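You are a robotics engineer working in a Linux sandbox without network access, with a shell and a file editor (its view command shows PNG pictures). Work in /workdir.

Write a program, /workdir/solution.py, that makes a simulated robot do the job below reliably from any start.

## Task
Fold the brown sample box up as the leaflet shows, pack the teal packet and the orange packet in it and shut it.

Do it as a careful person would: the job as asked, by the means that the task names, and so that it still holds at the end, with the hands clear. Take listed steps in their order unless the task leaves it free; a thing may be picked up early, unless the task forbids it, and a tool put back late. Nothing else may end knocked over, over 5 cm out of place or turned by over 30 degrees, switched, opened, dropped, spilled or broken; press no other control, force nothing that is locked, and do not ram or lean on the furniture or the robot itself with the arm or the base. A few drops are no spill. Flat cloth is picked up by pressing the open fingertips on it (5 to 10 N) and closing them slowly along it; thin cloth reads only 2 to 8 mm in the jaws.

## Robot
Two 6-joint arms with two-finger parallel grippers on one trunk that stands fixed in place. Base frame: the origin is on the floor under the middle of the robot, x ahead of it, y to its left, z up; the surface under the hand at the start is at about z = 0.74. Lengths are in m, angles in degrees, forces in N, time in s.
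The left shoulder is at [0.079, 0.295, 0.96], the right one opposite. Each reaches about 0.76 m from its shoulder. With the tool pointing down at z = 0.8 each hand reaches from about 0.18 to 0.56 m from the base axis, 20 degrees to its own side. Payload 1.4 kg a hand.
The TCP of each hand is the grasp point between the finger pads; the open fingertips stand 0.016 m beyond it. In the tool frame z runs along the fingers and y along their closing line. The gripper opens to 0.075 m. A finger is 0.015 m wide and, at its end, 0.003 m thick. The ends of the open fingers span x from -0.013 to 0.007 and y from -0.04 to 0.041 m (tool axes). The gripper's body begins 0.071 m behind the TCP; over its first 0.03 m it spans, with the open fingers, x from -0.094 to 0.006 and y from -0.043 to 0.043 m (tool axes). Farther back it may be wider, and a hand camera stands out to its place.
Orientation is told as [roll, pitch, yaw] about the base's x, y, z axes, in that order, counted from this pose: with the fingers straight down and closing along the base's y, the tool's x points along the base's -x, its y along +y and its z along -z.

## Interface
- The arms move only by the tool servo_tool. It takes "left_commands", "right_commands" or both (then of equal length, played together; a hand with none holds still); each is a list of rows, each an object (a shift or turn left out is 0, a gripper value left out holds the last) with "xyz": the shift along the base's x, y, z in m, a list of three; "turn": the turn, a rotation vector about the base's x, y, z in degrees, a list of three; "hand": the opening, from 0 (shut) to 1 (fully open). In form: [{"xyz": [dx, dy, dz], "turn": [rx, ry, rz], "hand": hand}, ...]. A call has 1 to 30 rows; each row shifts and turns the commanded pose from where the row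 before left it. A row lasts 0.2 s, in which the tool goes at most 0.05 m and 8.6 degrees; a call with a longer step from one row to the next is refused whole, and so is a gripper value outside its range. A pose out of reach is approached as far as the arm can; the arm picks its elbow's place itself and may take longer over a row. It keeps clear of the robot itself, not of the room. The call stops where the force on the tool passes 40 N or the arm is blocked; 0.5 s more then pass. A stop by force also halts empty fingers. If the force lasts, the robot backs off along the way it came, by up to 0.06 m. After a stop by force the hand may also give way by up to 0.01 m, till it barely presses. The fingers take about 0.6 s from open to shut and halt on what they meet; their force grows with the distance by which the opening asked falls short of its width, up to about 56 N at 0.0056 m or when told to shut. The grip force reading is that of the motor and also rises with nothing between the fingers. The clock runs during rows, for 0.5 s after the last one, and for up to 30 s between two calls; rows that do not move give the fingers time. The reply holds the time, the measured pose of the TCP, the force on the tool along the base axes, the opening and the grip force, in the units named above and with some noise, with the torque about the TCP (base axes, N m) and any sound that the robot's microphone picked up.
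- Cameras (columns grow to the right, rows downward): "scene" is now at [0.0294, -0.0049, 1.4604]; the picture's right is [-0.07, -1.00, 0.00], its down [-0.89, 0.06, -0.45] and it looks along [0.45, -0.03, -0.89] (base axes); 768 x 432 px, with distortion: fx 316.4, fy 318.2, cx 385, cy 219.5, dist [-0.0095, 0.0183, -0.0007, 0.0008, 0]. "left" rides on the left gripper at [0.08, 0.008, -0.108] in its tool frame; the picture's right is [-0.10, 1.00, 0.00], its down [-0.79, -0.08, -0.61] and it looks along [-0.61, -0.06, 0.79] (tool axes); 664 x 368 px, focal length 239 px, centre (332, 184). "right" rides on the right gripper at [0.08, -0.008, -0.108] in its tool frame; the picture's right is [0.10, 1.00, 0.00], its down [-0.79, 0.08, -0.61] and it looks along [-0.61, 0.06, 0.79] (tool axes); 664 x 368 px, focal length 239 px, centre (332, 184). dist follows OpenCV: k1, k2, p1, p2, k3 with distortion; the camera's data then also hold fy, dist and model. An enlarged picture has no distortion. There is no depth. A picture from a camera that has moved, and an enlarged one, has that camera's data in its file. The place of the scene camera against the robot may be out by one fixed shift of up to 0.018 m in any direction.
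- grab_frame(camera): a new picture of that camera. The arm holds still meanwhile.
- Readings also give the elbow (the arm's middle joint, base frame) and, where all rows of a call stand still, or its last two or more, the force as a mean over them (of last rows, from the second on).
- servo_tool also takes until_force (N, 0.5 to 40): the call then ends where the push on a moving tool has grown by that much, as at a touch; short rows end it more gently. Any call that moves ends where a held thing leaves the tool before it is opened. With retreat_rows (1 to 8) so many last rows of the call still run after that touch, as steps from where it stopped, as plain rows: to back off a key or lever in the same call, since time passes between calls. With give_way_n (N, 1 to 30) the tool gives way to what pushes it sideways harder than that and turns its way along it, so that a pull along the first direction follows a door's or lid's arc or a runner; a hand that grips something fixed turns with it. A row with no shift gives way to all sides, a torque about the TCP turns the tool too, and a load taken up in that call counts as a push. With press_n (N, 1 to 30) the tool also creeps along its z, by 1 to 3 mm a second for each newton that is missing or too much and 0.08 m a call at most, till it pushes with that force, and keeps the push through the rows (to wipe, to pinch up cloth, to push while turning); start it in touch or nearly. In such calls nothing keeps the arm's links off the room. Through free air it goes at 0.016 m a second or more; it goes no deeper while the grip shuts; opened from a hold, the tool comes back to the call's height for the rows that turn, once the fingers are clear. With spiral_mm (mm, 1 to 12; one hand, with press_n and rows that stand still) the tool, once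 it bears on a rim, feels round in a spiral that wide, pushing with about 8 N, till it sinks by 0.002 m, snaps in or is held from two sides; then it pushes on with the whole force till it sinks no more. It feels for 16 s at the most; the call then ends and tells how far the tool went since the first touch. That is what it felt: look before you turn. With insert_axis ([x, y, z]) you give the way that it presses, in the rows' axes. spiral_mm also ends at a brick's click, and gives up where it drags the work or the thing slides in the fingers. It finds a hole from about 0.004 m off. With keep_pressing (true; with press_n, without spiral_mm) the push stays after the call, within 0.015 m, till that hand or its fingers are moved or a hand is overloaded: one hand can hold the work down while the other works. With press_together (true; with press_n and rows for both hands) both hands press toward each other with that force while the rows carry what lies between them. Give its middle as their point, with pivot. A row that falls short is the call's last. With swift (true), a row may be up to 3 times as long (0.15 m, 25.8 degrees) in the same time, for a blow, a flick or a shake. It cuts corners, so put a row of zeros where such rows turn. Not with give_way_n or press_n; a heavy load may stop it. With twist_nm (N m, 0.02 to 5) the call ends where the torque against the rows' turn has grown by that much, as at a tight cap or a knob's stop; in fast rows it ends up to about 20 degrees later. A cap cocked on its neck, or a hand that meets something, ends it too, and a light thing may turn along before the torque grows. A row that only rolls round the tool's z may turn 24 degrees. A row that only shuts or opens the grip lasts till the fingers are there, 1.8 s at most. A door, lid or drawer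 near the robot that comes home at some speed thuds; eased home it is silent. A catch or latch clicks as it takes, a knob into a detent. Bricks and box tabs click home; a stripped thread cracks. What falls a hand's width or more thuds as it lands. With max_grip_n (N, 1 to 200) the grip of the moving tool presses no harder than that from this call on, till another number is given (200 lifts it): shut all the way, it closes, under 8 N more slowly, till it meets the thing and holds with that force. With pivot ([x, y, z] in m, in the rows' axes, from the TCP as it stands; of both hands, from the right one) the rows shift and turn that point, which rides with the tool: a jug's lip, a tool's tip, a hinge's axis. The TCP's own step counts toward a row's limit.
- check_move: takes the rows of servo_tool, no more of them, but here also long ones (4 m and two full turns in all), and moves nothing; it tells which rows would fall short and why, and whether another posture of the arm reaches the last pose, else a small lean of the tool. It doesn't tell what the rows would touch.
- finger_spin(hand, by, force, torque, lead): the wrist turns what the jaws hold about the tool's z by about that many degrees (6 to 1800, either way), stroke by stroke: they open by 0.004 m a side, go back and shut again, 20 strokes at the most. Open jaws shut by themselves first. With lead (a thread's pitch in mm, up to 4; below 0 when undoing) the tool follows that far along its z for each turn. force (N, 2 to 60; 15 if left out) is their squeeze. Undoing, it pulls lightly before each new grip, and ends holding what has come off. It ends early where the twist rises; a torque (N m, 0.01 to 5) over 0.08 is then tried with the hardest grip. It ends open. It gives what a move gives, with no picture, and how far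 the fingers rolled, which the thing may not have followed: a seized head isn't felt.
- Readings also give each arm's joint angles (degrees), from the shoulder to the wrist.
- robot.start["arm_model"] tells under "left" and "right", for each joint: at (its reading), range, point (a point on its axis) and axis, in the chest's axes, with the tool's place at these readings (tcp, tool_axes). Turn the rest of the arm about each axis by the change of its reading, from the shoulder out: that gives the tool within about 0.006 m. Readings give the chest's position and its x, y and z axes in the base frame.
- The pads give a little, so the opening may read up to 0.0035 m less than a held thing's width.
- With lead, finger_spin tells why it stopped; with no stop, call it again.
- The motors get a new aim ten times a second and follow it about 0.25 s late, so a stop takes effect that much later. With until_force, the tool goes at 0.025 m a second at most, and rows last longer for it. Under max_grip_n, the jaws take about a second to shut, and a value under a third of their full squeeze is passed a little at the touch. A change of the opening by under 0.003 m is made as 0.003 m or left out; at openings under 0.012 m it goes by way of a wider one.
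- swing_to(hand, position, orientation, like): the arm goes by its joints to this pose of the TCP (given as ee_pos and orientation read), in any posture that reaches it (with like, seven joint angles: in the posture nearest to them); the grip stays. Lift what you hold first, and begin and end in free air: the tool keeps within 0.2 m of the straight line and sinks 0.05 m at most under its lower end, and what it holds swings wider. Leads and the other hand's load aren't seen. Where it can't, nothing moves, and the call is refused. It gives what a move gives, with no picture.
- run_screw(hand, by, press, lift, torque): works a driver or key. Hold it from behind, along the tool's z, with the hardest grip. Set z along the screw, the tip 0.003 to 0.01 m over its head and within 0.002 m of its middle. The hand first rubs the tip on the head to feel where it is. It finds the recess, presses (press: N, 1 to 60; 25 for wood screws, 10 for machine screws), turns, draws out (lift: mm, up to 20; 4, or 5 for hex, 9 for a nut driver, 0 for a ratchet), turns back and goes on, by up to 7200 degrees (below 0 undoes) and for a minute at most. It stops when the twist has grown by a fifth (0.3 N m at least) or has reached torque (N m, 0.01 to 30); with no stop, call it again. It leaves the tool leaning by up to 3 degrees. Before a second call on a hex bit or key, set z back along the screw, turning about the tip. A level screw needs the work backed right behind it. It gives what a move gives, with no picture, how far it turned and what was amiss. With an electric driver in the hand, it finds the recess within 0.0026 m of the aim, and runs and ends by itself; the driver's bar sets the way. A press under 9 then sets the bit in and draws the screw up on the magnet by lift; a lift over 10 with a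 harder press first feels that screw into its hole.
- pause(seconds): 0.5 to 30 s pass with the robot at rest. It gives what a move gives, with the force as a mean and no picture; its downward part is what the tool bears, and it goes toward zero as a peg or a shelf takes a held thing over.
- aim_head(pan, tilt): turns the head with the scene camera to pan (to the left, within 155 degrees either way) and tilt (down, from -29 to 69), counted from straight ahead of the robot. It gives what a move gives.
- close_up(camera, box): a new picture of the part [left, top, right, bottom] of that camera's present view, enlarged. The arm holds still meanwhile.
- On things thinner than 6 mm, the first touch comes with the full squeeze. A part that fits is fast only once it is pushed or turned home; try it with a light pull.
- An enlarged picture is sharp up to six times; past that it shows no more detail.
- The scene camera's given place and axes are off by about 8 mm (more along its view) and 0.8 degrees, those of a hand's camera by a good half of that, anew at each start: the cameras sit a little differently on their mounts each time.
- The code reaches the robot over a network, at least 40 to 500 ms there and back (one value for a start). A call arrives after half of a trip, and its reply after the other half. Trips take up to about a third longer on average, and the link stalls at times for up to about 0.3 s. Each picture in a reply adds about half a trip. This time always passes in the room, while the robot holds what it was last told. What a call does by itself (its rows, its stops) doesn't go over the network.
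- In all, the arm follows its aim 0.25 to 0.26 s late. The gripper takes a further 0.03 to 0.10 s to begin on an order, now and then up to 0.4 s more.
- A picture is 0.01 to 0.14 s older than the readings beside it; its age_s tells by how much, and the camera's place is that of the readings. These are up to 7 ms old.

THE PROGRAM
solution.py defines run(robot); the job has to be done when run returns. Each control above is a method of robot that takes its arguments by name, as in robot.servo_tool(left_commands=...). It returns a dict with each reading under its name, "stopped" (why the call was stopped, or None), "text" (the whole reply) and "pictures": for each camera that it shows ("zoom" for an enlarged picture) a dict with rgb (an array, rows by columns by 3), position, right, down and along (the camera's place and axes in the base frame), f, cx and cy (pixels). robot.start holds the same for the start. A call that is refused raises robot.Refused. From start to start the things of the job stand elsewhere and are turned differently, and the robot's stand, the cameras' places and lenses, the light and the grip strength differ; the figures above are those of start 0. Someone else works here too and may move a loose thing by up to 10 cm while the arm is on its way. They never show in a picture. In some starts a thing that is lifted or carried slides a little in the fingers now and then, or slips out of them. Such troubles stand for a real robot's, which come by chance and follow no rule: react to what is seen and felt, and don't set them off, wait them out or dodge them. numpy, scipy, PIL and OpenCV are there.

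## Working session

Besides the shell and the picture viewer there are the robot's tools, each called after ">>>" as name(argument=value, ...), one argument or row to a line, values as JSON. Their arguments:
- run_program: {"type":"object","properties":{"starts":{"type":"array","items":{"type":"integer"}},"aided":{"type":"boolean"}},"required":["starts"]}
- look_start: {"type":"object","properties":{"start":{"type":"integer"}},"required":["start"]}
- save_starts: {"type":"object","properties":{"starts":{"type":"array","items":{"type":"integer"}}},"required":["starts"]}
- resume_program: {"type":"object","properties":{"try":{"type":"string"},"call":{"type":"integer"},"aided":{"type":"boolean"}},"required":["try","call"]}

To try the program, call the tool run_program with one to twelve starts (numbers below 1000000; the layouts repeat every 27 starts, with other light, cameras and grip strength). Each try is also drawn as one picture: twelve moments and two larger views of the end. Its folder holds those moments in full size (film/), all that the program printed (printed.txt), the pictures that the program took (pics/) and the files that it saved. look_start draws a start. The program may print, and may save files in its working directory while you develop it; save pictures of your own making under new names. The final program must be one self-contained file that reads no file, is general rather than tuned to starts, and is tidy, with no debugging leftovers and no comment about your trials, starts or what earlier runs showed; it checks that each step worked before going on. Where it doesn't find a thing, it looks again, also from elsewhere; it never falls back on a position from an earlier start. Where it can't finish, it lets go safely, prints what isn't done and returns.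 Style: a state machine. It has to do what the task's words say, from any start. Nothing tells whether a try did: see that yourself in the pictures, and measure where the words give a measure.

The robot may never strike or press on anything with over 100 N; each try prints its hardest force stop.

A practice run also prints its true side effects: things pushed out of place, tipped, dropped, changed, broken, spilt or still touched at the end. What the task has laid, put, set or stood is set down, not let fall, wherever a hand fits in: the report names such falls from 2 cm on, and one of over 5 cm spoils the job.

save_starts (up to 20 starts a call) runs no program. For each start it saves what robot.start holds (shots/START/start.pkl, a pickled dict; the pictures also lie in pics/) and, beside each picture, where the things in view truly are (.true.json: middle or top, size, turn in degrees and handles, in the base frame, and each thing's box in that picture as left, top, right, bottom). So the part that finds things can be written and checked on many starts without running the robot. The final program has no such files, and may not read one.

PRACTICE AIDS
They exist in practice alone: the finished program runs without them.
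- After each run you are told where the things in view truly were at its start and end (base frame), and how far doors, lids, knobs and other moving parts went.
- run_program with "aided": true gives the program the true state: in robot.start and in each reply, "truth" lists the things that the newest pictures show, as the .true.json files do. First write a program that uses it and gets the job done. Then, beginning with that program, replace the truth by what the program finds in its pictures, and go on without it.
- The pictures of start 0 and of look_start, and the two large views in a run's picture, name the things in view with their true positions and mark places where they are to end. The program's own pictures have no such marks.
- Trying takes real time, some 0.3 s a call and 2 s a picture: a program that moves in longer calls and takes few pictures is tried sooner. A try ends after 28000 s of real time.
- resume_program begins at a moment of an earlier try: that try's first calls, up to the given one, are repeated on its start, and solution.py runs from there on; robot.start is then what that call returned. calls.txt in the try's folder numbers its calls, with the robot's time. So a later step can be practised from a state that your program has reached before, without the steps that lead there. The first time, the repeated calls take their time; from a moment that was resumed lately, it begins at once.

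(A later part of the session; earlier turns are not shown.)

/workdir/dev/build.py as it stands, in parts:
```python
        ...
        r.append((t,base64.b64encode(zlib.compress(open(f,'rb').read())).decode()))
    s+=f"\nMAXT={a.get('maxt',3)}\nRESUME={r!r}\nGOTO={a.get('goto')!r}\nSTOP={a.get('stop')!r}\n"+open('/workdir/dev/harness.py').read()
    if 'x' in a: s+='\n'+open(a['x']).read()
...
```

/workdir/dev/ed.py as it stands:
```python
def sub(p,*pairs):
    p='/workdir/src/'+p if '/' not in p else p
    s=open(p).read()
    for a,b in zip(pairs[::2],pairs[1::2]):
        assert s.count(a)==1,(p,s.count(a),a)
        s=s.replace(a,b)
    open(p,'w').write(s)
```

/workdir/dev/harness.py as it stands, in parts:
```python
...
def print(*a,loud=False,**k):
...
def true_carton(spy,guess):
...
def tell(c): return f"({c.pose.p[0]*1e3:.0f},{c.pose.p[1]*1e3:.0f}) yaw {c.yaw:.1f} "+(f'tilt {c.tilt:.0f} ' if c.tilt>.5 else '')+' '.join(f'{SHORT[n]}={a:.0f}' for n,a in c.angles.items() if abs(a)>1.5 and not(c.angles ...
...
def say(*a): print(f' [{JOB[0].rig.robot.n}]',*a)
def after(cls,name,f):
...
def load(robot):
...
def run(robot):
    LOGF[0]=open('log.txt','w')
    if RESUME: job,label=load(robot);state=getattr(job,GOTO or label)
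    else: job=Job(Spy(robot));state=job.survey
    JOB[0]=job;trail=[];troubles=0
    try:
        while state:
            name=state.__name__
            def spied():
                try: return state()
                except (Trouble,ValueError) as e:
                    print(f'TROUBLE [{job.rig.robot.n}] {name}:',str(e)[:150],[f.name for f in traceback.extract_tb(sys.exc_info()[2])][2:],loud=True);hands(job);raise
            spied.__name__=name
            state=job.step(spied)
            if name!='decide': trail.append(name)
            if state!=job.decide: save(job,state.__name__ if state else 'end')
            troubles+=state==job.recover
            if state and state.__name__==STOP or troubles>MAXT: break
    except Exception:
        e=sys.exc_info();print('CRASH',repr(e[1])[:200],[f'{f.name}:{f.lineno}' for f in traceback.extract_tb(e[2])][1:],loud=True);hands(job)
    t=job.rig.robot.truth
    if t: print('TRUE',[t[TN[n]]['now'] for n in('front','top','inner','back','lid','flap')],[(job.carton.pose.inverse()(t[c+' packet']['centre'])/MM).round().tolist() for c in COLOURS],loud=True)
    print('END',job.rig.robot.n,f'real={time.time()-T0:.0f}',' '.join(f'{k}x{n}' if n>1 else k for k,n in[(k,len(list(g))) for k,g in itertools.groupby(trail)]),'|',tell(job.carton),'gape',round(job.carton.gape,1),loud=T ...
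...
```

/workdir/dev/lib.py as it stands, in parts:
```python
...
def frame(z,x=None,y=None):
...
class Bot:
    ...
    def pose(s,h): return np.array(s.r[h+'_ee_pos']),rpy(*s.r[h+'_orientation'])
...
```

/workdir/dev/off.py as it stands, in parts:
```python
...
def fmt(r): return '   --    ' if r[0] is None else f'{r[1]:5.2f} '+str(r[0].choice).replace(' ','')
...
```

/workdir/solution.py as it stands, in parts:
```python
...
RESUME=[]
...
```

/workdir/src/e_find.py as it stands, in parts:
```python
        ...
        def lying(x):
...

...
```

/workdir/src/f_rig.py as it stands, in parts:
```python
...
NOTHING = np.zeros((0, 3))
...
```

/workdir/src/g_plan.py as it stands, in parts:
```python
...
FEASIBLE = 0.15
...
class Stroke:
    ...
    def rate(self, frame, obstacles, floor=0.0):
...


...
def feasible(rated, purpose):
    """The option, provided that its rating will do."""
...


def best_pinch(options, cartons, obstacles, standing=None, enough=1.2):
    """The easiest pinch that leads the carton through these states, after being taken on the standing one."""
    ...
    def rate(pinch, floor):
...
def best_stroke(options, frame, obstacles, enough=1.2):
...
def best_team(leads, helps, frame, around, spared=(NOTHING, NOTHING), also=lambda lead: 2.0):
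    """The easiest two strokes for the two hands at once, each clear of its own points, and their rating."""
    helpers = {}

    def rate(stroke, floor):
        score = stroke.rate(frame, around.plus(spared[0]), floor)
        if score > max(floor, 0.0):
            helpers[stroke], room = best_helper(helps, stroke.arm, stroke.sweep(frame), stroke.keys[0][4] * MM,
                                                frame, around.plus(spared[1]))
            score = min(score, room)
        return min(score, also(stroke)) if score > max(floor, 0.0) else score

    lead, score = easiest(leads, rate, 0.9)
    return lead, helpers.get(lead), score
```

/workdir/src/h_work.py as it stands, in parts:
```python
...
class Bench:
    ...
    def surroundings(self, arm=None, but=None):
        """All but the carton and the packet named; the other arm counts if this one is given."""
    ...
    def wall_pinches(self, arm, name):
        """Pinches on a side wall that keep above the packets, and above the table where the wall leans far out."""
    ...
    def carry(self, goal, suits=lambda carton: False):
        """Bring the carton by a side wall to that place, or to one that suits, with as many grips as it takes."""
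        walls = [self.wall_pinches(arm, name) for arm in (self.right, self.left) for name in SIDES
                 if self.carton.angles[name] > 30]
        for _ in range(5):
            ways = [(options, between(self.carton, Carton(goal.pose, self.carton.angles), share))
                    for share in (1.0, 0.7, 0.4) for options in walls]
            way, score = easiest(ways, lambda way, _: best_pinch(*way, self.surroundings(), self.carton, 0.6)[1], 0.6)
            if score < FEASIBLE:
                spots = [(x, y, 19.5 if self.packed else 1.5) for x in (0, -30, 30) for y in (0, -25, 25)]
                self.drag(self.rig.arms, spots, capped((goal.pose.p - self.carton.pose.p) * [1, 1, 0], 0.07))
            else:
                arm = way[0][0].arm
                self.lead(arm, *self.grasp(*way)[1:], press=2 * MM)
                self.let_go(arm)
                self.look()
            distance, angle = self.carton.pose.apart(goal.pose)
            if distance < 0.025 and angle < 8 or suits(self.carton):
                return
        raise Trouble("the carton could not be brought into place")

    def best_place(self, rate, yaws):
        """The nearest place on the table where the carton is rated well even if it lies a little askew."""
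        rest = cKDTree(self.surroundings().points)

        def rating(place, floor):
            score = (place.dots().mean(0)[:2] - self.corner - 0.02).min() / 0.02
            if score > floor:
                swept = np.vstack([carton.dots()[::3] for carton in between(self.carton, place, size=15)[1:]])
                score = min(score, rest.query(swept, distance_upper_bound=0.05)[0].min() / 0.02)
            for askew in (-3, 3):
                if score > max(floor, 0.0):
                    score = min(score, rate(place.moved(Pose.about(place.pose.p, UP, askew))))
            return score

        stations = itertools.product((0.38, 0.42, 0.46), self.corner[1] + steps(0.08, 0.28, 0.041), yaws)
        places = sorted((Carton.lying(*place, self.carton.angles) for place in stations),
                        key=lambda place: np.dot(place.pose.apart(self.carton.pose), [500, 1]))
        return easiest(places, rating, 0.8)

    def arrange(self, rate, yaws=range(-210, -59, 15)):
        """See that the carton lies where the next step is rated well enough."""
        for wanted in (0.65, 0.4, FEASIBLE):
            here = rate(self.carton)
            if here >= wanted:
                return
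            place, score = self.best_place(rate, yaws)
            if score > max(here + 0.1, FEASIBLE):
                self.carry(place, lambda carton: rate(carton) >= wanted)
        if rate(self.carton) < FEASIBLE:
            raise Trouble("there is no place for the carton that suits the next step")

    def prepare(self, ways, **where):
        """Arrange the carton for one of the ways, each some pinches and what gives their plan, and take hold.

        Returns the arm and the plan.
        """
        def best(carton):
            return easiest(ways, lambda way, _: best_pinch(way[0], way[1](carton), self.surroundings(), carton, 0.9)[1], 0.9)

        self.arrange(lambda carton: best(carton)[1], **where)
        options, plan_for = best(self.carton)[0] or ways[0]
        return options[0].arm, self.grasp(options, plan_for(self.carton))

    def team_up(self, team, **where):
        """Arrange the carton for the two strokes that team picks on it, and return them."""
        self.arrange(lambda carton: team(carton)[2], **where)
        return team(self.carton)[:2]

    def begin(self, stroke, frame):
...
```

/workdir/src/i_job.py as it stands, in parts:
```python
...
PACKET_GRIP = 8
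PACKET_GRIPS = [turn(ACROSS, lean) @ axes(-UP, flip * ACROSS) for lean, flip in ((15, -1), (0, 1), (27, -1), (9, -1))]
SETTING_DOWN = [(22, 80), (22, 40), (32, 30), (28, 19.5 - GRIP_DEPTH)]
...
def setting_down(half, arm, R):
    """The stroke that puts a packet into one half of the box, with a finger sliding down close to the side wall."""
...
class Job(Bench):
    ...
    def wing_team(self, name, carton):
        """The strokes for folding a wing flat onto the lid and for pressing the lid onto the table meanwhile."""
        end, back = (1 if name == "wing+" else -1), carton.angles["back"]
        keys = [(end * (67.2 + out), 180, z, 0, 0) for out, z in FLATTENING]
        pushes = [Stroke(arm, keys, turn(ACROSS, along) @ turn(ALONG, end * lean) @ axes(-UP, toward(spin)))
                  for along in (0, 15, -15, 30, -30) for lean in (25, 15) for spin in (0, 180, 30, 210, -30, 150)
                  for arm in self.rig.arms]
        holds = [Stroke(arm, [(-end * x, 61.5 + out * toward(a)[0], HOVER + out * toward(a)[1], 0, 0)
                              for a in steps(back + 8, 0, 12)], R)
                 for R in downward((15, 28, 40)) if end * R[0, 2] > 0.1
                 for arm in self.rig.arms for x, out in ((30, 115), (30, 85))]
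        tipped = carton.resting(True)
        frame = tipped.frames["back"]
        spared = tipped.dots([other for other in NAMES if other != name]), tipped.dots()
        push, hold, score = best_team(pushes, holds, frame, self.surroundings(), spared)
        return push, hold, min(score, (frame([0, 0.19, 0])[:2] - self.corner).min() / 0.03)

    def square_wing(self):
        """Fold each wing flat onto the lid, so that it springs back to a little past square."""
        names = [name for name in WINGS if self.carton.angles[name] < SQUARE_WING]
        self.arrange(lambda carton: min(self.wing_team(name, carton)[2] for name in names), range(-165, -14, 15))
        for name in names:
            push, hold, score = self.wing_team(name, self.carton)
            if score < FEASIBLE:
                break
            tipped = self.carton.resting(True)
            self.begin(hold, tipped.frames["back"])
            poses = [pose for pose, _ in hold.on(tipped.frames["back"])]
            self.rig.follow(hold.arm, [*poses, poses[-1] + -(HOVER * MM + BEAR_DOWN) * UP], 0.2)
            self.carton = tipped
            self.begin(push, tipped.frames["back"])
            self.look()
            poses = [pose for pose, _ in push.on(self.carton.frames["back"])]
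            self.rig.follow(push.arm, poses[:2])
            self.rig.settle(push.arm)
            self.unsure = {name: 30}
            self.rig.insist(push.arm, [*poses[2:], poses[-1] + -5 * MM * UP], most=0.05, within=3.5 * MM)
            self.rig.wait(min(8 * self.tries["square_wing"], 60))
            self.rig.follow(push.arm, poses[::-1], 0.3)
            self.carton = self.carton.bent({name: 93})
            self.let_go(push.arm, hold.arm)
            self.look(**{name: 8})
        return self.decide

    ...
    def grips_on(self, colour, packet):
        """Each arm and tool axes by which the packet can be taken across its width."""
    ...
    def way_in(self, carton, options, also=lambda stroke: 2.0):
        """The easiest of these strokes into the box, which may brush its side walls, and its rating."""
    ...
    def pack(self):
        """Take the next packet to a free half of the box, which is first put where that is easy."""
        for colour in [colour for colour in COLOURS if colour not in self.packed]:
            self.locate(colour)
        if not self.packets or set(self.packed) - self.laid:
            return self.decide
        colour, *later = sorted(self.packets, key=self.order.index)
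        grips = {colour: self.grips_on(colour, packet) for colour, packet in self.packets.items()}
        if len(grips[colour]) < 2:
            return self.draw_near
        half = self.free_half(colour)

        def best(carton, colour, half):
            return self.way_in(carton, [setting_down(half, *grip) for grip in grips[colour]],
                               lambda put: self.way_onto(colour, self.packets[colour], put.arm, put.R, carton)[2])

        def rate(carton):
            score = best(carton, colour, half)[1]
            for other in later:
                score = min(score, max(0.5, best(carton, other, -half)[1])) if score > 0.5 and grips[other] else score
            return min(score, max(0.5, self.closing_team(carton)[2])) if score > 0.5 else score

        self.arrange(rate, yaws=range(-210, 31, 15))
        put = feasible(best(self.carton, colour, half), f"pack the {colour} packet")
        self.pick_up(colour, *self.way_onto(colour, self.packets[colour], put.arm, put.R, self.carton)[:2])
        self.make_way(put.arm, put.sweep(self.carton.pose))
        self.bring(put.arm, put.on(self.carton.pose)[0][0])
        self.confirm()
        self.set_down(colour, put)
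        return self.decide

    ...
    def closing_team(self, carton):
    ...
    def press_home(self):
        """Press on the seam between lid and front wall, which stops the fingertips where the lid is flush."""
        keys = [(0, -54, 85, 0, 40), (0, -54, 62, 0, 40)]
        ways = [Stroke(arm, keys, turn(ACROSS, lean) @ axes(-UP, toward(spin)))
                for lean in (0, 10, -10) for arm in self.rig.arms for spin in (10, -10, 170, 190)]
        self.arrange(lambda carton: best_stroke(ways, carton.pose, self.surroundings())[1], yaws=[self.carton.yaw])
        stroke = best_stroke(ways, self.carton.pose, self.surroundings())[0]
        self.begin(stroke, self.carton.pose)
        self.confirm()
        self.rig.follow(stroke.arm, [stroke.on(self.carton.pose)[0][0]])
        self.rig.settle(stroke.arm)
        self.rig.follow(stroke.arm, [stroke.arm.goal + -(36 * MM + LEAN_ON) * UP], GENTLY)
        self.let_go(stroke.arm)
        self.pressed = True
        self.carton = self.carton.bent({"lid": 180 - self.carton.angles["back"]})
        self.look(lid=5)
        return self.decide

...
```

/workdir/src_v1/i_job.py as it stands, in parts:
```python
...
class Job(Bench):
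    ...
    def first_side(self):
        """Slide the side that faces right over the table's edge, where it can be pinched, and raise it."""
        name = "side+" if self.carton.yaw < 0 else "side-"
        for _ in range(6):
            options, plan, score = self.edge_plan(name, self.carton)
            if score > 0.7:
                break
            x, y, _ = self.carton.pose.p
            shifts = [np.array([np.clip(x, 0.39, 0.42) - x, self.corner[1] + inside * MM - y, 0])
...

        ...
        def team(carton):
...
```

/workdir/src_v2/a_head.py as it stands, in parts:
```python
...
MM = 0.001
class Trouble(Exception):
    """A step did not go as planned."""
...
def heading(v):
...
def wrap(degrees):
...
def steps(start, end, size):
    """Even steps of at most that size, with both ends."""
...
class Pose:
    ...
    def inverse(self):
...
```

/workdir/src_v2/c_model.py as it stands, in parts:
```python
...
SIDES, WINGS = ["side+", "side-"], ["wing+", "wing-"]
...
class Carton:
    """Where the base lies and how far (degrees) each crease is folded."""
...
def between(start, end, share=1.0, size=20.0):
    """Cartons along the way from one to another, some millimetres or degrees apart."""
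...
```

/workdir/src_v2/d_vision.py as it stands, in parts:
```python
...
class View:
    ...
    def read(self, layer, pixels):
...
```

```bash
cd /workdir; cat > /tmp/t.py <<'E'
exec(open('/workdir/dev/off.py').read())
job=pickle.load(open('/tmp/dry_074_start40.pkl','rb'));c=job.carton
print(tell(c),{k:(p.p.round(3),round(heading(p.R[:,0]))) for k,p in job.packets.items()},job.packed)
goal=Carton.lying(.46,-.03,150,c.angles)
for share in(1,.7,.4,.25):
  print(share,[(a.name[0]+n,fmt(best_pinch(job.wall_pinches(a,n),between(c,goal,share),job.surroundings(),c,2))) for a in job.rig.arms for n in SIDES])
job=pickle.load(open('/tmp/dry_074_start42.pkl','rb'));c=job.carton
print(tell(c),{k:(p.p.round(3),round(heading(p.R[:,0]))) for k,p in job.packets.items()},job.packed)
print([(a.name,[i for i,r in enumerate(PACKET_GRIPS) if r is R]) for a,R in job.grips_on('orange',job.packets['orange'])])
# map of set-down ratings by arm
job.things=NOTHING
for arm in job.rig.arms:
  print(arm.name,'yaw',list(range(-210,31,15)))
  for x in(.34,.38,.42,.46):
    for y in(-.2,-.12,-.04,.04,.12):
      row=''
      for yaw in range(-210,150,15):
        k=Carton.lying(x,y,yaw,c.angles)
        s=min(job.way_in(k,[setting_down(h,arm,R) for R in PACKET_GRIPS])[1] for h in(1,-1))
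        row+='#' if s>.65 else '+' if s>.15 else '.'
      print(x,f'{y:5}',row)
E
python3 /tmp/t.py
```

```text
(458,-27) yaw 49.3 b=36 l=38 fl=53 w+=104 w-=104 {'teal': (array([0.394, 0.23 , 0.749]), 106), 'orange': (array([0.506, 0.128, 0.749]), 88)} {}
1 [('lside+', '   --    '), ('lside-', '   --    '), ('rside+', '   --    '), ('rside-', '   --    ')]
0.7 [('lside+', '   --    '), ('lside-', '   --    '), ('rside+', '   --    '), ('rside-', '-0.72 (23,25,0,1)')]
0.4 [('lside+', '   --    '), ('lside-', '   --    '), ('rside+', '   --    '), ('rside-', ' 0.04 (23,0,0,1)')]
0.25 [('lside+', '   --    '), ('lside-', '   --    '), ('rside+', '   --    '), ('rside-', ' 1.35 (23,25,15,1)')]
(378,-159) yaw -170.1 b=38 l=38 fl=56 w+=98 w-=104 {'orange': (array([0.293, 0.154, 0.749]), 113)} {'teal': array([0.028, 0.   , 0.   ])}
[('left', [1]), ('left', [3]), ('right', [3])]
left yaw [-210, -195, -180, -165, -150, -135, -120, -105, -90, -75, -60, -45, -30, -15, 0, 15, 30]
0.34  -0.2 ...###..................
0.34 -0.12 ##########.............+
0.34 -0.04 ############+........+##
0.34  0.04 ############+.........+#
0.34  0.12 #############+.........#
0.38  -0.2 ........................
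0.38 -0.12 .########...............
0.38 -0.04 ############+.........##
0.38  0.04 #############.........+#
0.38  0.12 #############+.........+
0.42  -0.2 ........................
0.42 -0.12 ..+#####................
0.42 -0.04 ###########.............
0.42  0.04 #############+........+#
0.42  0.12 ##############.........+
0.46  -0.2 ........................
0.46 -0.12 ....+#+.................
0.46 -0.04 .+########..............
0.46  0.04 #############+.........+
0.46  0.12 ##############.........+
right yaw [-210, -195, -180, -165, -150, -135, -120, -105, -90, -75, -60, -45, -30, -15, 0, 15, 30]
0.34  -0.2 ..+##############.......
0.34 -0.12 ...+##############......
0.34 -0.04 ....+#############+.....
0.34  0.04 ....+##############+....
0.34  0.12 .......##########+......
0.38  -0.2 ..+##############.......
0.38 -0.12 ...+#############+......
0.38 -0.04 ....##############+.....
0.38  0.04 ....+#############+.....
0.38  0.12 ........########........
0.42  -0.2 ..+#############+.......
0.42 -0.12 ...##############+......
0.42 -0.04 ...+##############+.....
0.42  0.04 ......###########.......
0.42  0.12 .........#####+.........
0.46  -0.2 ..+#############+.......
0.46 -0.12 ...##############+......
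0.46 -0.04 ...+#############+......
0.46  0.04 .......########.........
0.46  0.12 ..........+#+...........
```

```bash
cd /workdir; cat > /tmp/e.py <<'E'
exec(open('/workdir/dev/ed.py').read())
sub('i_job.py',
"((15, -1), (0, 1), (27, -1), (9, -1))","((15, -1), (0, 1), (27, -1))",
'''        if len(grips[colour]) < 2:
            return self.draw_near
''','''        if not grips[colour]:
            return self.draw_near
''',
'''        self.arrange(rate, yaws=range(-210, 31, 15))
        put = feasible(best(self.carton, colour, half), f"pack the {colour} packet")
''','''        if not self.arrange(rate, yaws=range(-210, 31, 15)):
            return self.draw_near
        put = best(self.carton, colour, half)[0]
''',
'''        self.arrange(lambda carton: best_stroke(ways, carton.pose, self.surroundings())[1], yaws=[self.carton.yaw])
        stroke = best_stroke(ways, self.carton.pose, self.surroundings())[0]
''','''        stroke = feasible(best_stroke(ways, self.carton.pose, self.surroundings()), "press the lid home")
''',
'''            push, hold, score = self.wing_team(name, self.carton)
            if score < FEASIBLE:
                break
''','''            push, hold = feasible(self.wing_team(name, self.carton), f"fold the {name} flat")
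''',
'''        push, hold, score = best_team(pushes, holds, frame, self.surroundings(), spared)
        return push, hold, min(score, (frame([0, 0.19, 0])[:2] - self.corner).min() / 0.03)
''','''        team, score = best_team(pushes, holds, frame, self.surroundings(), spared)
        return team, min(score, (frame([0, 0.19, 0])[:2] - self.corner).min() / 0.03)
''',
"min(self.wing_team(name, carton)[2] for name in names)","min(self.wing_team(name, carton)[1] for name in names)",
"max(0.5, self.closing_team(carton)[2])","max(0.5, self.closing_team(carton)[1])")
sub('g_plan.py',"    return lead, helpers.get(lead), score","    return (lead, helpers.get(lead)), score")
sub('h_work.py',
"for share in (1.0, 0.7, 0.4) for options","for share in (1.0, 0.7, 0.4, 0.2) for options",
"        for _ in range(5):\n            ways","        for _ in range(6):\n            ways",
'''        stations = itertools.product((0.38, 0.42, 0.46), self.corner[1] + steps(0.08, 0.28, 0.041), yaws)
''','''        yaws = [yaw for yaw in yaws if abs(yaw + 90 - wrap(self.carton.yaw + 90)) < 172]
        stations = itertools.product((0.38, 0.42, 0.46), self.corner[1] + steps(0.08, 0.28, 0.041), yaws)
''',
'''        """See that the carton lies where the next step is rated well enough."""
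''','''        """Bring the carton to where the next step is rated well enough; tells whether it lies so now."""
''',
'''            if here >= wanted:
                return
''','''            if here >= wanted:
                return True
''',
'''        if rate(self.carton) < FEASIBLE:
            raise Trouble("there is no place for the carton that suits the next step")
''','''        return rate(self.carton) >= FEASIBLE
''',
'''        options, plan_for = best(self.carton)[0] or ways[0]
''','''        options, plan_for = feasible(best(self.carton), f"pinch the {ways[0][0][0].name}")
''',
'''        self.arrange(lambda carton: team(carton)[2], **where)
        return team(self.carton)[:2]
''','''        self.arrange(lambda carton: team(carton)[1], **where)
        return feasible(team(self.carton), "bring both hands to the carton")
''')
E
python3 /tmp/e.py; grep -n "arrange(" src/*.py | cut -c1-170
(OMP_NUM_THREADS=1 python3 dev/dry.py 074_start{40,42,27,33,36,37,38,39,47} > /tmp/dry_a.txt 2>&1 & OMP_NUM_THREADS=1 python3 dev/dry.py 074_start{50,53} 073_start{1,2,3,4,5,7,14} > /tmp/dry_b.txt 2>&1; wait); cat /tmp/dry_[ab].txt | cut -c1-300
```

```text
src/h_work.py:269:    def arrange(self, rate, yaws=range(-210, -59, 15)):
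src/h_work.py:288:        self.arrange(lambda carton: best(carton)[1], **where)
src/h_work.py:294:        self.arrange(lambda carton: team(carton)[1], **where)
src/i_job.py:184:        self.arrange(rate, yaws=range(-120, -59, 10))
src/i_job.py:374:        self.arrange(lambda carton: min(self.wing_team(name, carton)[1] for name in names), range(-165, -14, 15))
src/i_job.py:468:            self.arrange(lambda carton: cdist(carton.corners(), [packet.p - 0.1 * ACROSS]).min() / 0.1 - 0.8)
src/i_job.py:495:        if not self.arrange(rate, yaws=range(-210, 31, 15)):
074_start40 [ 0.22 -0.19]  pack:>(46,-3,-180)RR pack:>(38,1,-180)R shut: press_home: | 21s carries 2
074_start42 [ 0.2  -0.28]  pack: pack: draw_near:DRAG pack: shut: press_home: | 27s carries 0
074_start27 [ 0.2  -0.19]  pack:>(42,5,-150)R pack: shut: press_home: | 24s carries 1
074_start33 [ 0.27 -0.18]  pack:>(42,-6,-150)R pack: draw_near:DRAG pack: shut: press_home: | 24s carries 1
074_start36 [ 0.21 -0.23]  pack:>(38,-3,-150)R pack: shut: press_home: | 17s carries 1
074_start37 [ 0.19 -0.23]  pack:>(38,-7,-150)R pack: shut: press_home: | 10s carries 1
074_start38 [ 0.3  -0.28]  pack:>(42,-4,-150)R pack: draw_near:DRAG pack: draw_near:DRAG pack: shut: press_home: | 12s carries 1
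074_start39 [ 0.31 -0.12]  pack: pack:>(38,-4,-150)R shut: press_home: | 7s carries 1
074_start47 [ 0.3  -0.28]  pack: pack:>(38,-16,-165)R shut: press_home: | 20s carries 1
074_start50 [ 0.19 -0.22]  pack: pack:>(38,-6,-165)R shut: press_home: | 15s carries 1
074_start53 [ 0.2  -0.19]  pack:>(38,-3,-165)L pack: shut: press_home: | 9s carries 1
073_start1 [ 0.19 -0.23]  pack:>(38,-11,-150)R pack: shut: press_home: | 6s carries 1
073_start2 [ 0.3  -0.32]  pack: pack:>(42,-12,-165)R shut: press_home: | 15s carries 1
073_start3 [ 0.25 -0.28]  pack: draw_near:DRAG pack:>(38,-12,165)RR pack: shut: press_home: | 25s carries 1
073_start4 [ 0.21 -0.24]  pack: draw_near:DRAG pack: pack: draw_near:DRAG pack:>(38,-4,-150)R shut: press_home: | 27s carries 1
073_start5 [ 0.26 -0.27]  pack: draw_near:DRAG pack:>(38,-7,-150)R pack: shut: press_home: | 14s carries 1
073_start7 [ 0.27 -0.29]  pack: pack: draw_near:DRAG pack: draw_near:DRAG pack: shut: press_home: | 6s carries 0
073_start14 [ 0.25 -0.28]  pack: draw_near:DRAG pack: pack: draw_near:DRAG pack:>(38,-8,165)RR shut: press_home: | 32s carries 1
```

```bash
cd /workdir; python3 - <<'E'
exec(open('/workdir/dev/ed.py').read())
sub('/workdir/dev/harness.py',"    if RESUME: job","    if RESUME and robot.start['time_s']>0: job")
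open('/workdir/dev/harness.py','a').write('''
def local(job,c): 
    t=job.rig.robot.truth
    if not t: return ''
    o=t[c+' packet'];k=true_carton(job.rig.robot,job.carton)
    return f"{c} at {(k.pose.inverse()(o['centre'])/MM).round()} yaw {wrap(2*(o['yaw']-k.yaw))/2:.0f} tilt {o['tilt']}"
after(Job,'lift',lambda s,r,c,arm,g:say('lifted',arm.name,arm.width,s.rig.robot.last[arm.name+'_grip_force']))
after(Job,'set_down',lambda s,r,c,put:say('set down',local(s,c),'seen',s.packed.get(c),'grip',[i for i,R in enumerate(PACKET_GRIPS) if R is put.R]))
''')
E
python3 dev/build.py maxt=5 ck=074_start37/848
```

```text
/workdir/runs/074_start37/ck_0848_pack.pkl 1634.6
```

>>> run_program(
  starts=[16,17,18,19,21,22,24,25,62,69,66,54],
  aided=true,
)

```text
start 16: the program ran to its end; ended at 1894 s after 990 calls; force stops 0; side effects: none; picture: runs/076_start16/film.png
truly, at the start (base frame, m): brown sample box middle [0.403, -0.087, 0.741], turned -98.0 degrees; teal packet middle [0.388, 0.104, 0.749], turned 88.0 degrees; brown sample box inside top [0.405, -0.088, 0.743], turned -98.0 degrees; orange packet middle [0.506, 0.095, 0.749], turned -90.0 degrees; brown sample box right front ear middle [0.304, -0.171, 0.741], turned to -0.0 degrees (shut 90.0, open 0.0); brown sample box wall top middle [0.291, -0.073, 0.741], turned to -0.0 degrees (shut 90.0, open 0.0); brown sample box front wall middle [0.318, -0.076, 0.741], turned to -0.0 degrees (shut 90.0, open 0.0); brown sample box inner wall middle [0.264, -0.069, 0.741], turned to -0.0 degrees (shut 90.0, open 0.0); brown sample box right side middle [0.391, -0.182, 0.741], turned to -0.0 degrees (shut 90.0, open 0.0); brown sample box left front ear middle [0.329, 0.019,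 0.741], turned to -0.0 degrees (shut 90.0, open 0.0); brown sample box left side middle [0.416, 0.007, 0.741], turned to -0.0 degrees (shut 90.0, open 0.0); spool of white cord middle [0.5, 0.21, 0.763], turned 180.0 degrees; brown sample box right back ear middle [0.475, -0.193, 0.741], turned to 0.0 degrees (shut 90.0, open 0.0); brown sample box back wall middle [0.488, -0.099, 0.741], turned to -0.0 degrees (shut 90.0, open 0.0); brown sample box left back ear middle [0.5, -0.004, 0.741], turned to 0.0 degrees (shut 90.0, open 0.0); brown sample box right lid wing middle [0.56, -0.193, 0.741], turned to 0.0 degrees (shut 90.0, open 0.0)
truly, at the end (base frame, m): brown sample box middle [0.363, -0.058, 0.741], turned -156.0 degrees; blue shorts middle [0.544, 0.48, 0.773], its own corners (two of the hem, then the upper outer ends) [[0.498, 0.491, 0.741], [0.507, 0.362, 0.741], [0.612, 0.362, 0.746], [0.637, 0.511, 0.742]], the middle of its top edge [0.564, 0.405, 0.741], 18% lying open; spool of white cord middle [0.5, 0.21, 0.763], turned 180.0 degrees
truly, parts that move: brown sample box right front ear turns from 90 (shut) to 0 (open) degrees: -0 at the start, -11.8 to 142.1 on the way, 89.6 at the end; brown sample box wall top turns from 90 (shut) to 0 (open) degrees: -0 at the start, -0 to 97.6 on the way, 82.3 at the end; brown sample box front wall turns from 90 (shut) to 0 (open) degrees: -0 at the start, -0 to 90.9 on the way, 89.5 at the end; brown sample box inner wall turns from 90 (shut) to 0 (open) degrees: -0 at the start, -0 to 108.8 on the way, 96.7 at the end; brown sample box right side turns from 90 (shut) to 0 (open) degrees: -0 at the start, -0 to 142.1 on the way, 91.1 at the end; brown sample box left front ear turns from 90 (shut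) to 0 (open) degrees: -0 at the start, -16.3 to 152.7 on the way, 89.6 at the end; brown sample box left side turns from 90 (shut) to 0 (open) degrees: -0 at the start, -0 to 143.7 on the way, 89.1 at the end; brown sample box right back ear turns from 90 (shut) to 0 (open) degrees: 0 at the start, -12 to 150.3 on the way, 89.5 at the end
TRUE [89.5, 82.3, 96.7, 87.4, 92.2, 87.4] [[32.0, 2.0, 11.0], [-20.0, 9.0, 11.0]]
END 990 real=2510 survey calibrate first_sidex3 second_side square_sidex2 turn_earx4 raise_front lock_front raise_back raise_wingx2 square_wing lay_flat bend_flap bend_lid pack draw_near packx2 shut press_home finish | (368,-55) yaw -155.5 b=90 l=88 fl=90 w+=104 w-=103 gape 1.3

start 17: the program ran to its end; ended at 1944 s after 941 calls; force stops 0; side effects: none; picture: runs/076_start17/film.png
truly, at the start (base frame, m): brown sample box middle [0.465, -0.056, 0.741], turned -117.0 degrees; teal packet middle [0.336, 0.148, 0.749], turned -23.0 degrees; brown sample box inside top [0.466, -0.056, 0.743], turned -117.0 degrees; orange packet middle [0.534, 0.141, 0.749], turned 103.0 degrees; spool of white cord middle [0.45, 0.21, 0.763], turned 180.0 degrees; brown sample box left front ear middle [0.429, 0.069, 0.741], turned to -0.0 degrees (shut 90.0, open 0.0); brown sample box right front ear middle [0.344, -0.102, 0.741], turned to -0.0 degrees (shut 90.0, open 0.0); brown sample box inner wall middle [0.339, 0.007, 0.741], turned to 0.0 degrees (shut 90.0, open 0.0); brown sample box wall top middle [0.364, -0.005, 0.741], turned to -0.0 degrees (shut 90.0, open 0.0); brown sample box front wall middle [0.388, -0.017, 0.741], turned to -0.0 degrees (shut 90.0, open 0.0); brown sample box right side middle [0.422, -0.141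, 0.741], turned to -0.0 degrees (shut 90.0, open 0.0); brown sample box left side middle [0.508, 0.03, 0.741], turned to -0.0 degrees (shut 90.0, open 0.0); brown sample box right back ear middle [0.498, -0.179, 0.741], turned to 0.0 degrees (shut 90.0, open 0.0); brown sample box back wall middle [0.541, -0.094, 0.741], turned to -0.0 degrees (shut 90.0, open 0.0); brown sample box left back ear middle [0.584, -0.008, 0.741], turned to 0.0 degrees (shut 90.0, open 0.0); brown sample box right lid wing middle [0.578, -0.207, 0.741], turned to 0.0 degrees (shut 90.0, open 0.0)
truly, at the end (base frame, m): brown sample box middle [0.358, -0.102, 0.741], turned -28.0 degrees; blue shorts middle [0.494, 0.48, 0.773], its own corners (two of the hem, then the upper outer ends) [[0.448, 0.491, 0.741], [0.457, 0.362, 0.741], [0.562, 0.362, 0.746], [0.587, 0.511, 0.742]], the middle of its top edge [0.514, 0.405, 0.741], 18% lying open; brown sample box wall top middle [0.331, -0.153, 0.79], turned to 79.3 degrees (shut 90.0, open 0.0); brown sample box front wall middle [0.329, -0.156, 0.766], turned to 89.5 degrees (shut 90.0, open 0.0); spool of white cord middle [0.45, 0.21, 0.763], turned 180.0 degrees; brown sample box inner wall middle [0.332, -0.15, 0.767], turned to 99.7 degrees (shut 90.0, open 0.0); brown sample box lid flap middle [0.334, -0.146, 0.771], turned to 87.6 degrees (shut 90.0, open 0.0); brown sample box left front ear middle [0.293, -0.133, 0.766], turned to 89.6 degrees (shut 90.0, open 0.0)
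truly, parts that move: brown sample box left front ear turns from 90 (shut) to 0 (open) degrees: -0 at the start, -14.1 to 155.5 on the way, 89.6 at the end; brown sample box right front ear turns from 90 (shut) to 0 (open) degrees: -0 at the start, -10.7 to 149.4 on the way, 89.6 at the end; brown sample box inner wall turns from 90 (shut) to 0 (open) degrees: 0 at the start, 0 to 110 on the way, 99.7 at the end; brown sample box wall top turns from 90 (shut) to 0 (open) degrees: -0 at the start, -0 to 97.2 on the way, 79.3 at the end; brown sample box front wall turns from 90 (shut) to 0 (open) degrees: -0 at the start, -0.1 to 91 on the way, 89.5 at the end; brown sample box right side turns from 90 (shut) to 0 (open) degrees: -0 at the start, -0 to 141.6 on the way, 90.2 at the end; brown sample box left side turns from 90 (shut) to 0 (open) degrees: -0 at the start, -0 to 143.1 on the way, 89.1 at the end; brown sample box right back ear turns from 90 (shut) to 0 (open) degrees: 0 at the start, -11 to 151.5 on the way, 89.4 at the end
TRUE [89.5, 79.3, 99.7, 87.4, 92.0, 87.6] [[23.0, 5.0, 10.0], [-38.0, 4.0, 10.0]]
END 941 real=2453 survey calibrate first_sidex3 second_side square_sidex2 turn_earx4 raise_front lock_front raise_back raise_wingx2 square_wing lay_flat square_wing lay_flat bend_flap bend_lid packx2 shut press_home finish | (367,-100) yaw -27.7 b=89 l=89 fl=90 w+=103 w-=103 gape 1.6

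start 18: the program ran to its end; ended at 1816 s after 1045 calls; force stops 0; side effects: none; picture: runs/076_start18/film.png
truly, at the start (base frame, m): brown sample box middle [0.468, -0.132, 0.741], turned -109.0 degrees; teal packet middle [0.429, 0.073, 0.749], turned 155.0 degrees; brown sample box inside top [0.469, -0.132, 0.743], turned -109.0 degrees; orange packet middle [0.534, 0.067, 0.749], turned -131.0 degrees; brown sample box right front ear middle [0.354, -0.193, 0.741], turned to -0.0 degrees (shut 90.0, open 0.0); brown sample box right side middle [0.437, -0.222, 0.741], turned to -0.0 degrees (shut 90.0, open 0.0); brown sample box front wall middle [0.387, -0.104, 0.741], turned to -0.0 degrees (shut 90.0, open 0.0); brown sample box wall top middle [0.361, -0.095, 0.741], turned to -0.0 degrees (shut 90.0, open 0.0); brown sample box inner wall middle [0.335, -0.086, 0.741], turned to -0.0 degrees (shut 90.0, open 0.0); brown sample box right back ear middle [0.517, -0.25, 0.741], turned to 0.0 degrees (shut 90.0, open 0.0); brown sample box left front ear middle [0.416, -0.013, 0.741], turned to -0.0 degrees (shut 90.0, open 0.0); brown sample box back wall middle [0.549, -0.16, 0.741], turned to -0.0 degrees (shut 90.0, open 0.0); brown sample box left side middle [0.499, -0.041, 0.741], turned to -0.0 degrees (shut 90.0, open 0.0); brown sample box right lid wing middle [0.6, -0.267, 0.741], turned to 0.0 degrees (shut 90.0, open 0.0); brown sample box left back ear middle [0.58, -0.069, 0.741], turned to 0.0 degrees (shut 90.0, open 0.0); brown sample box lid middle [0.625, -0.186, 0.741], turned to -0.0 degrees (shut 90.0, open 0.0)
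truly, at the end (base frame, m): brown sample box middle [0.341, 0.04, 0.741], turned -163.0 degrees; blue shorts middle [0.594, 0.48, 0.773], its own corners (two of the hem, then the upper outer ends) [[0.548, 0.491, 0.741], [0.557, 0.362, 0.741], [0.662, 0.362, 0.746], [0.687, 0.51, 0.742]], the middle of its top edge [0.614, 0.405, 0.741], 18% lying open
truly, parts that move: brown sample box right front ear turns from 90 (shut) to 0 (open) degrees: -0 at the start, -9.6 to 152 on the way, 89.6 at the end; brown sample box right side turns from 90 (shut) to 0 (open) degrees: -0 at the start, -0 to 141 on the way, 89.8 at the end; brown sample box front wall turns from 90 (shut) to 0 (open) degrees: -0 at the start, -0 to 91.8 on the way, 89.5 at the end; brown sample box wall top turns from 90 (shut) to 0 (open) degrees: -0 at the start, -0 to 97.9 on the way, 80.9 at the end; brown sample box inner wall turns from 90 (shut) to 0 (open) degrees: -0 at the start, -0 to 109.6 on the way, 98.1 at the end; brown sample box right back ear turns from 90 (shut) to 0 (open) degrees: 0 at the start, -9.9 to 149.5 on the way, 89.4 at the end; brown sample box left front ear turns from 90 (shut) to 0 (open) degrees: -0 at the start, -13.3 to 152.7 on the way, 89.6 at the end; brown sample box back wall turns from 90 (shut) to 0 (open) degrees: -0 at the start, -0.8 to 90.5 on the way, 87.4 at the end
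TROUBLE [925] shut: the carton does not look as it should ['look']
TRUE [89.5, 80.9, 98.1, 87.4, 92.2, 87.4] [[40.0, -7.0, 10.0], [-20.0, -5.0, 10.0]]
END 1045 real=2476 survey calibrate first_sidex2 second_side square_sidex2 turn_earx4 raise_front lock_front raise_back raise_wingx2 square_wing lay_flat square_wing lay_flat bend_flap bend_lid packx2 shut recover shutx2 press_home finish | (354,24) yaw -164.8 b=89 l=89 fl=90 w+=96 w-=107 gape 1.9

start 19: the program ran to its end; ended at 1773 s after 929 calls; force stops 0; side effects: none; picture: runs/076_start19/film.png
truly, at the start (base frame, m): brown sample box middle [0.267, -0.008, 0.741], turned -96.0 degrees; teal packet middle [0.292, 0.201, 0.749], turned 68.0 degrees; brown sample box inside top [0.268, -0.008, 0.743], turned -96.0 degrees; orange packet middle [0.509, 0.177, 0.749], turned 118.0 degrees; brown sample box right side middle [0.257, -0.103, 0.741], turned to -0.0 degrees (shut 90.0, open 0.0); brown sample box back wall middle [0.352, -0.017, 0.741], turned to -0.0 degrees (shut 90.0, open 0.0); brown sample box right back ear middle [0.342, -0.112, 0.741], turned to 0.0 degrees (shut 90.0, open 0.0); brown sample box front wall middle [0.181, 0.001, 0.741], turned to -0.0 degrees (shut 90.0, open 0.0); brown sample box right front ear middle [0.17, -0.094, 0.741], turned to -0.0 degrees (shut 90.0, open 0.0); spool of white cord middle [0.4, 0.26, 0.763], turned 180.0 degrees; brown sample box left side middle [0.276, 0.087, 0.741], turned to -0.0 degrees (shut 90.0, open 0.0); brown sample box left back ear middle [0.361, 0.078, 0.741], turned to 0.0 degrees (shut 90.0, open 0.0); brown sample box left front ear middle [0.189, 0.096, 0.741], turned to -0.0 degrees (shut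 90.0, open 0.0); brown sample box lid middle [0.432, -0.025, 0.741], turned to -0.0 degrees (shut 90.0, open 0.0); brown sample box right lid wing middle [0.426, -0.109, 0.741], turned to 0.0 degrees (shut 90.0, open 0.0); brown sample box left lid wing middle [0.443, 0.059, 0.741], turned to 0.0 degrees (shut 90.0, open 0.0)
truly, at the end (base frame, m): brown sample box middle [0.359, -0.096, 0.741], turned -19.0 degrees; brown sample box inside top [0.36, -0.095, 0.743], turned -19.0 degrees; blue shorts middle [0.444, 0.531, 0.773], its own corners (two of the hem, then the upper outer ends) [[0.398, 0.541, 0.741], [0.407, 0.412, 0.741], [0.512, 0.412, 0.746], [0.537, 0.561, 0.742]], the middle of its top edge [0.464, 0.455, 0.741], 18% lying open; spool of white cord middle [0.4, 0.26, 0.763], turned 180.0 degrees; brown sample box wall top middle [0.34, -0.151, 0.79], turned to 80.5 degrees (shut 90.0, open 0.0); brown sample box front wall middle [0.339, -0.155, 0.766], turned to 89.5 degrees (shut 90.0, open 0.0); brown sample box inner wall middle [0.341, -0.148, 0.767], turned to 98.5 degrees (shut 90.0, open 0.0); brown sample box left front ear middle [0.3, -0.137, 0.766], turned to 89.6 degrees (shut 90.0, open 0.0); brown sample box lid flap middle [0.343, -0.144, 0.764], turned to 84.1 degrees (shut 90.0, open 0.0)
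truly, parts that move: brown sample box right side turns from 90 (shut) to 0 (open) degrees: -0 at the start, -0 to 142.4 on the way, 90.3 at the end; brown sample box back wall turns from 90 (shut) to 0 (open) degrees: -0 at the start, -1.5 to 90.5 on the way, 87.6 at the end; brown sample box right back ear turns from 90 (shut) to 0 (open) degrees: 0 at the start, -12.7 to 150.8 on the way, 89.4 at the end; brown sample box front wall turns from 90 (shut) to 0 (open) degrees: -0 at the start, -0 to 90.8 on the way, 89.5 at the end; brown sample box right front ear turns from 90 (shut) to 0 (open) degrees: -0 at the start, -12.4 to 149 on the way, 89.6 at the end; brown sample box left side turns from 90 (shut) to 0 (open) degrees: -0 at the start, -0 to 141.9 on the way, 90 at the end; brown sample box left back ear turns from 90 (shut) to 0 (open) degrees: 0 at the start, -11.8 to 152.7 on the way, 89.4 at the end; brown sample box left front ear turns from 90 (shut) to 0 (open) degrees: -0 at the start, -11.5 to 154.1 on the way, 89.6 at the end
TRUE [89.5, 80.5, 98.5, 87.6, 95.6, 84.1] [[30.0, -5.0, 10.0], [-27.0, -2.0, 10.0]]
END 929 real=2341 survey calibrate first_sidex3 second_side square_sidex2 turn_earx4 raise_front lock_front raise_back raise_wingx2 square_wing lay_flat bend_flap bend_lid pack draw_near packx2 shut press_home finish | (364,-86) yaw -18.0 b=89 l=89 fl=90 w+=103 w-=100 gape 1.7

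start 21: the program ran to its end; ended at 1831 s after 1063 calls; force stops 0; side effects: none; picture: runs/076_start21/film.png
truly, at the start (base frame, m): brown sample box middle [0.409, -0.045, 0.741], turned -108.0 degrees; teal packet middle [0.386, 0.17, 0.749], turned 86.0 degrees; brown sample box inside top [0.411, -0.045, 0.743], turned -108.0 degrees; orange packet middle [0.535, 0.22, 0.749], turned -158.0 degrees; brown sample box right front ear middle [0.297, -0.109, 0.741], turned to -0.0 degrees (shut 90.0, open 0.0); brown sample box front wall middle [0.327, -0.018, 0.741], turned to -0.0 degrees (shut 90.0, open 0.0); brown sample box wall top middle [0.301, -0.01, 0.741], turned to -0.0 degrees (shut 90.0, open 0.0); brown sample box right side middle [0.38, -0.136, 0.741], turned to -0.0 degrees (shut 90.0, open 0.0); brown sample box inner wall middle [0.276, -0.002, 0.741], turned to -0.0 degrees (shut 90.0, open 0.0); brown sample box left front ear middle [0.355, 0.073, 0.741], turned to -0.0 degrees (shut 90.0, open 0.0); brown sample box right back ear middle [0.461, -0.161, 0.741], turned to 0.0 degrees (shut 90.0, open 0.0); brown sample box back wall middle [0.491, -0.071, 0.741], turned to -0.0 degrees (shut 90.0, open 0.0); brown sample box left side middle [0.438, 0.047, 0.741], turned to -0.0 degrees (shut 90.0, open 0.0); brown sample box left back ear middle [0.519, 0.02, 0.741], turned to 0.0 degrees (shut 90.0, open 0.0); brown sample box right lid wing middle [0.544, -0.177, 0.741], turned to 0.0 degrees (shut 90.0, open 0.0); brown sample box lid middle [0.568, -0.095, 0.741], turned to -0.0 degrees (shut 90.0, open 0.0)
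truly, at the end (base frame, m): brown sample box middle [0.338, -0.112, 0.741], turned -21.0 degrees; blue shorts middle [0.544, 0.581, 0.773], its own corners (two of the hem, then the upper outer ends) [[0.498, 0.591, 0.741], [0.507, 0.462, 0.741], [0.611, 0.463, 0.746], [0.637, 0.611, 0.742]], the middle of its top edge [0.564, 0.505, 0.741], 18% lying open; spool of white cord middle [0.487, 0.323, 0.763], turned 175.0 degrees; brown sample box wall top middle [0.317, -0.167, 0.79], turned to 80.6 degrees (shut 90.0, open 0.0); brown sample box front wall middle [0.316, -0.17, 0.766], turned to 89.5 degrees (shut 90.0, open 0.0); brown sample box inner wall middle [0.318, -0.163, 0.767], turned to 98.5 degrees (shut 90.0, open 0.0); brown sample box lid flap middle [0.32, -0.159, 0.771], turned to 87.4 degrees (shut 90.0, open 0.0); brown sample box lid middle [0.34, -0.105, 0.79], turned to 92.2 degrees (shut 90.0, open 0.0); brown sample box right side middle [0.404, -0.137, 0.766], turned to 90.1 degrees (shut 90.0, open 0.0); brown sample box right lid wing middle [0.398, -0.13, 0.773], turned to 102.9 degrees (shut 90.0, open 0.0)
truly, parts that move: brown sample box right front ear turns from 90 (shut) to 0 (open) degrees: -0 at the start, -8.6 to 153.9 on the way, 89.6 at the end; brown sample box front wall turns from 90 (shut) to 0 (open) degrees: -0 at the start, -0 to 90.9 on the way, 89.5 at the end; brown sample box wall top turns from 90 (shut) to 0 (open) degrees: -0 at the start, -0 to 98.4 on the way, 80.6 at the end; brown sample box right side turns from 90 (shut) to 0 (open) degrees: -0 at the start, -0 to 140.6 on the way, 90.1 at the end; brown sample box inner wall turns from 90 (shut) to 0 (open) degrees: -0 at the start, -0 to 110.7 on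 the way, 98.5 at the end; brown sample box left front ear turns from 90 (shut) to 0 (open) degrees: -0 at the start, -13.4 to 150.5 on the way, 89.6 at the end; brown sample box right back ear turns from 90 (shut) to 0 (open) degrees: 0 at the start, -8.9 to 148.3 on the way, 89.4 at the end; brown sample box back wall turns from 90 (shut) to 0 (open) degrees: -0 at the start, -1.1 to 90.5 on the way, 87.4 at the end
TROUBLE [260] turn_ear: the carton does not look as it should ['overbend', 'look']
TRUE [89.5, 80.6, 98.5, 87.4, 92.2, 87.4] [[27.0, 6.0, 10.0], [-33.0, 9.0, 10.0]]
END 1063 real=2492 survey calibrate first_sidex2 second_side square_sidex2 turn_earx2 recover turn_earx3 raise_front lock_front raise_back raise_wingx2 square_wing lay_flat square_wing lay_flat bend_flap bend_lid pack draw_near packx2 shutx2 press_home finish | (340,-111) yaw -20.7 b=89 l=89 fl=90 w+=105 w-=103 gape 2.0

start 22: the program ran to its end; ended at 1739 s after 857 calls; force stops 0; side effects: sample box front is still touched; sample box roll is still touched; sample box inner is still touched; picture: runs/076_start22/film.png
truly, at the start (base frame, m): brown sample box middle [0.385, -0.028, 0.741], turned -98.0 degrees; teal packet middle [0.303, 0.211, 0.749], turned 120.0 degrees; brown sample box inside top [0.386, -0.028, 0.743], turned -98.0 degrees; orange packet middle [0.445, 0.185, 0.749], turned 98.0 degrees; blue shorts middle [0.494, 0.58, 0.773], its own corners (two of the hem, then the upper outer ends) [[0.449, 0.591, 0.741], [0.457, 0.462, 0.741], [0.562, 0.462, 0.746], [0.587, 0.611, 0.742]], the middle of its top edge [0.514, 0.505, 0.741], 18% lying open; spool of white cord middle [0.45, 0.31, 0.763], turned 180.0 degrees; brown sample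 box right side middle [0.372, -0.123, 0.741], turned to -0.0 degrees (shut 90.0, open 0.0); brown sample box right back ear middle [0.457, -0.134, 0.741], turned to 0.0 degrees (shut 90.0, open 0.0); brown sample box right front ear middle [0.286, -0.111, 0.741], turned to -0.0 degrees (shut 90.0, open 0.0); brown sample box right lid wing middle [0.541, -0.134, 0.741], turned to 0.0 degrees (shut 90.0, open 0.0)
truly, at the end (base frame, m): brown sample box middle [0.474, -0.093, 0.741], turned -121.0 degrees; teal packet middle [0.303, 0.211, 0.749], turned 120.0 degrees; brown sample box inside top [0.475, -0.094, 0.743], turned -121.0 degrees; orange packet middle [0.445, 0.185, 0.749], turned 98.0 degrees; brown sample box inner wall middle [0.426, -0.064, 0.769], turned to 117.0 degrees (shut 90.0, open 0.0); brown sample box front wall middle [0.421, -0.061, 0.766], turned to 90.4 degrees (shut 90.0, open 0.0); brown sample box wall top middle [0.424, -0.063, 0.791], turned to 62.6 degrees (shut 90.0, open 0.0); brown sample box right side middle [0.436, -0.155, 0.766], turned to 88.1 degrees (shut 90.0, open 0.0); brown sample box left side middle [0.511, -0.031, 0.766], turned to 88.1 degrees (shut 90.0, open 0.0); brown sample box right back ear middle [0.501, -0.162, 0.766], turned to 88.3 degrees (shut 90.0, open 0.0); brown sample box left back ear middle [0.549, -0.085, 0.766], turned to 85.3 degrees (shut 90.0, open 0.0); brown sample box back wall middle [0.547, -0.137, 0.742], turned to -0.0 degrees (shut 90.0, open 0.0); brown sample box lid middle [0.616, -0.179, 0.741], turned to -0.0 degrees (shut 90.0, open 0.0); brown sample box right lid wing middle [0.575, -0.253, 0.742], turned to 1.1 degrees (shut 90.0, open 0.0); brown sample box left lid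 wing middle [0.662, -0.108, 0.742], turned to 0.1 degrees (shut 90.0, open 0.0); brown sample box lid flap middle [0.681, -0.218, 0.742], turned to 0.3 degrees (shut 90.0, open 0.0)
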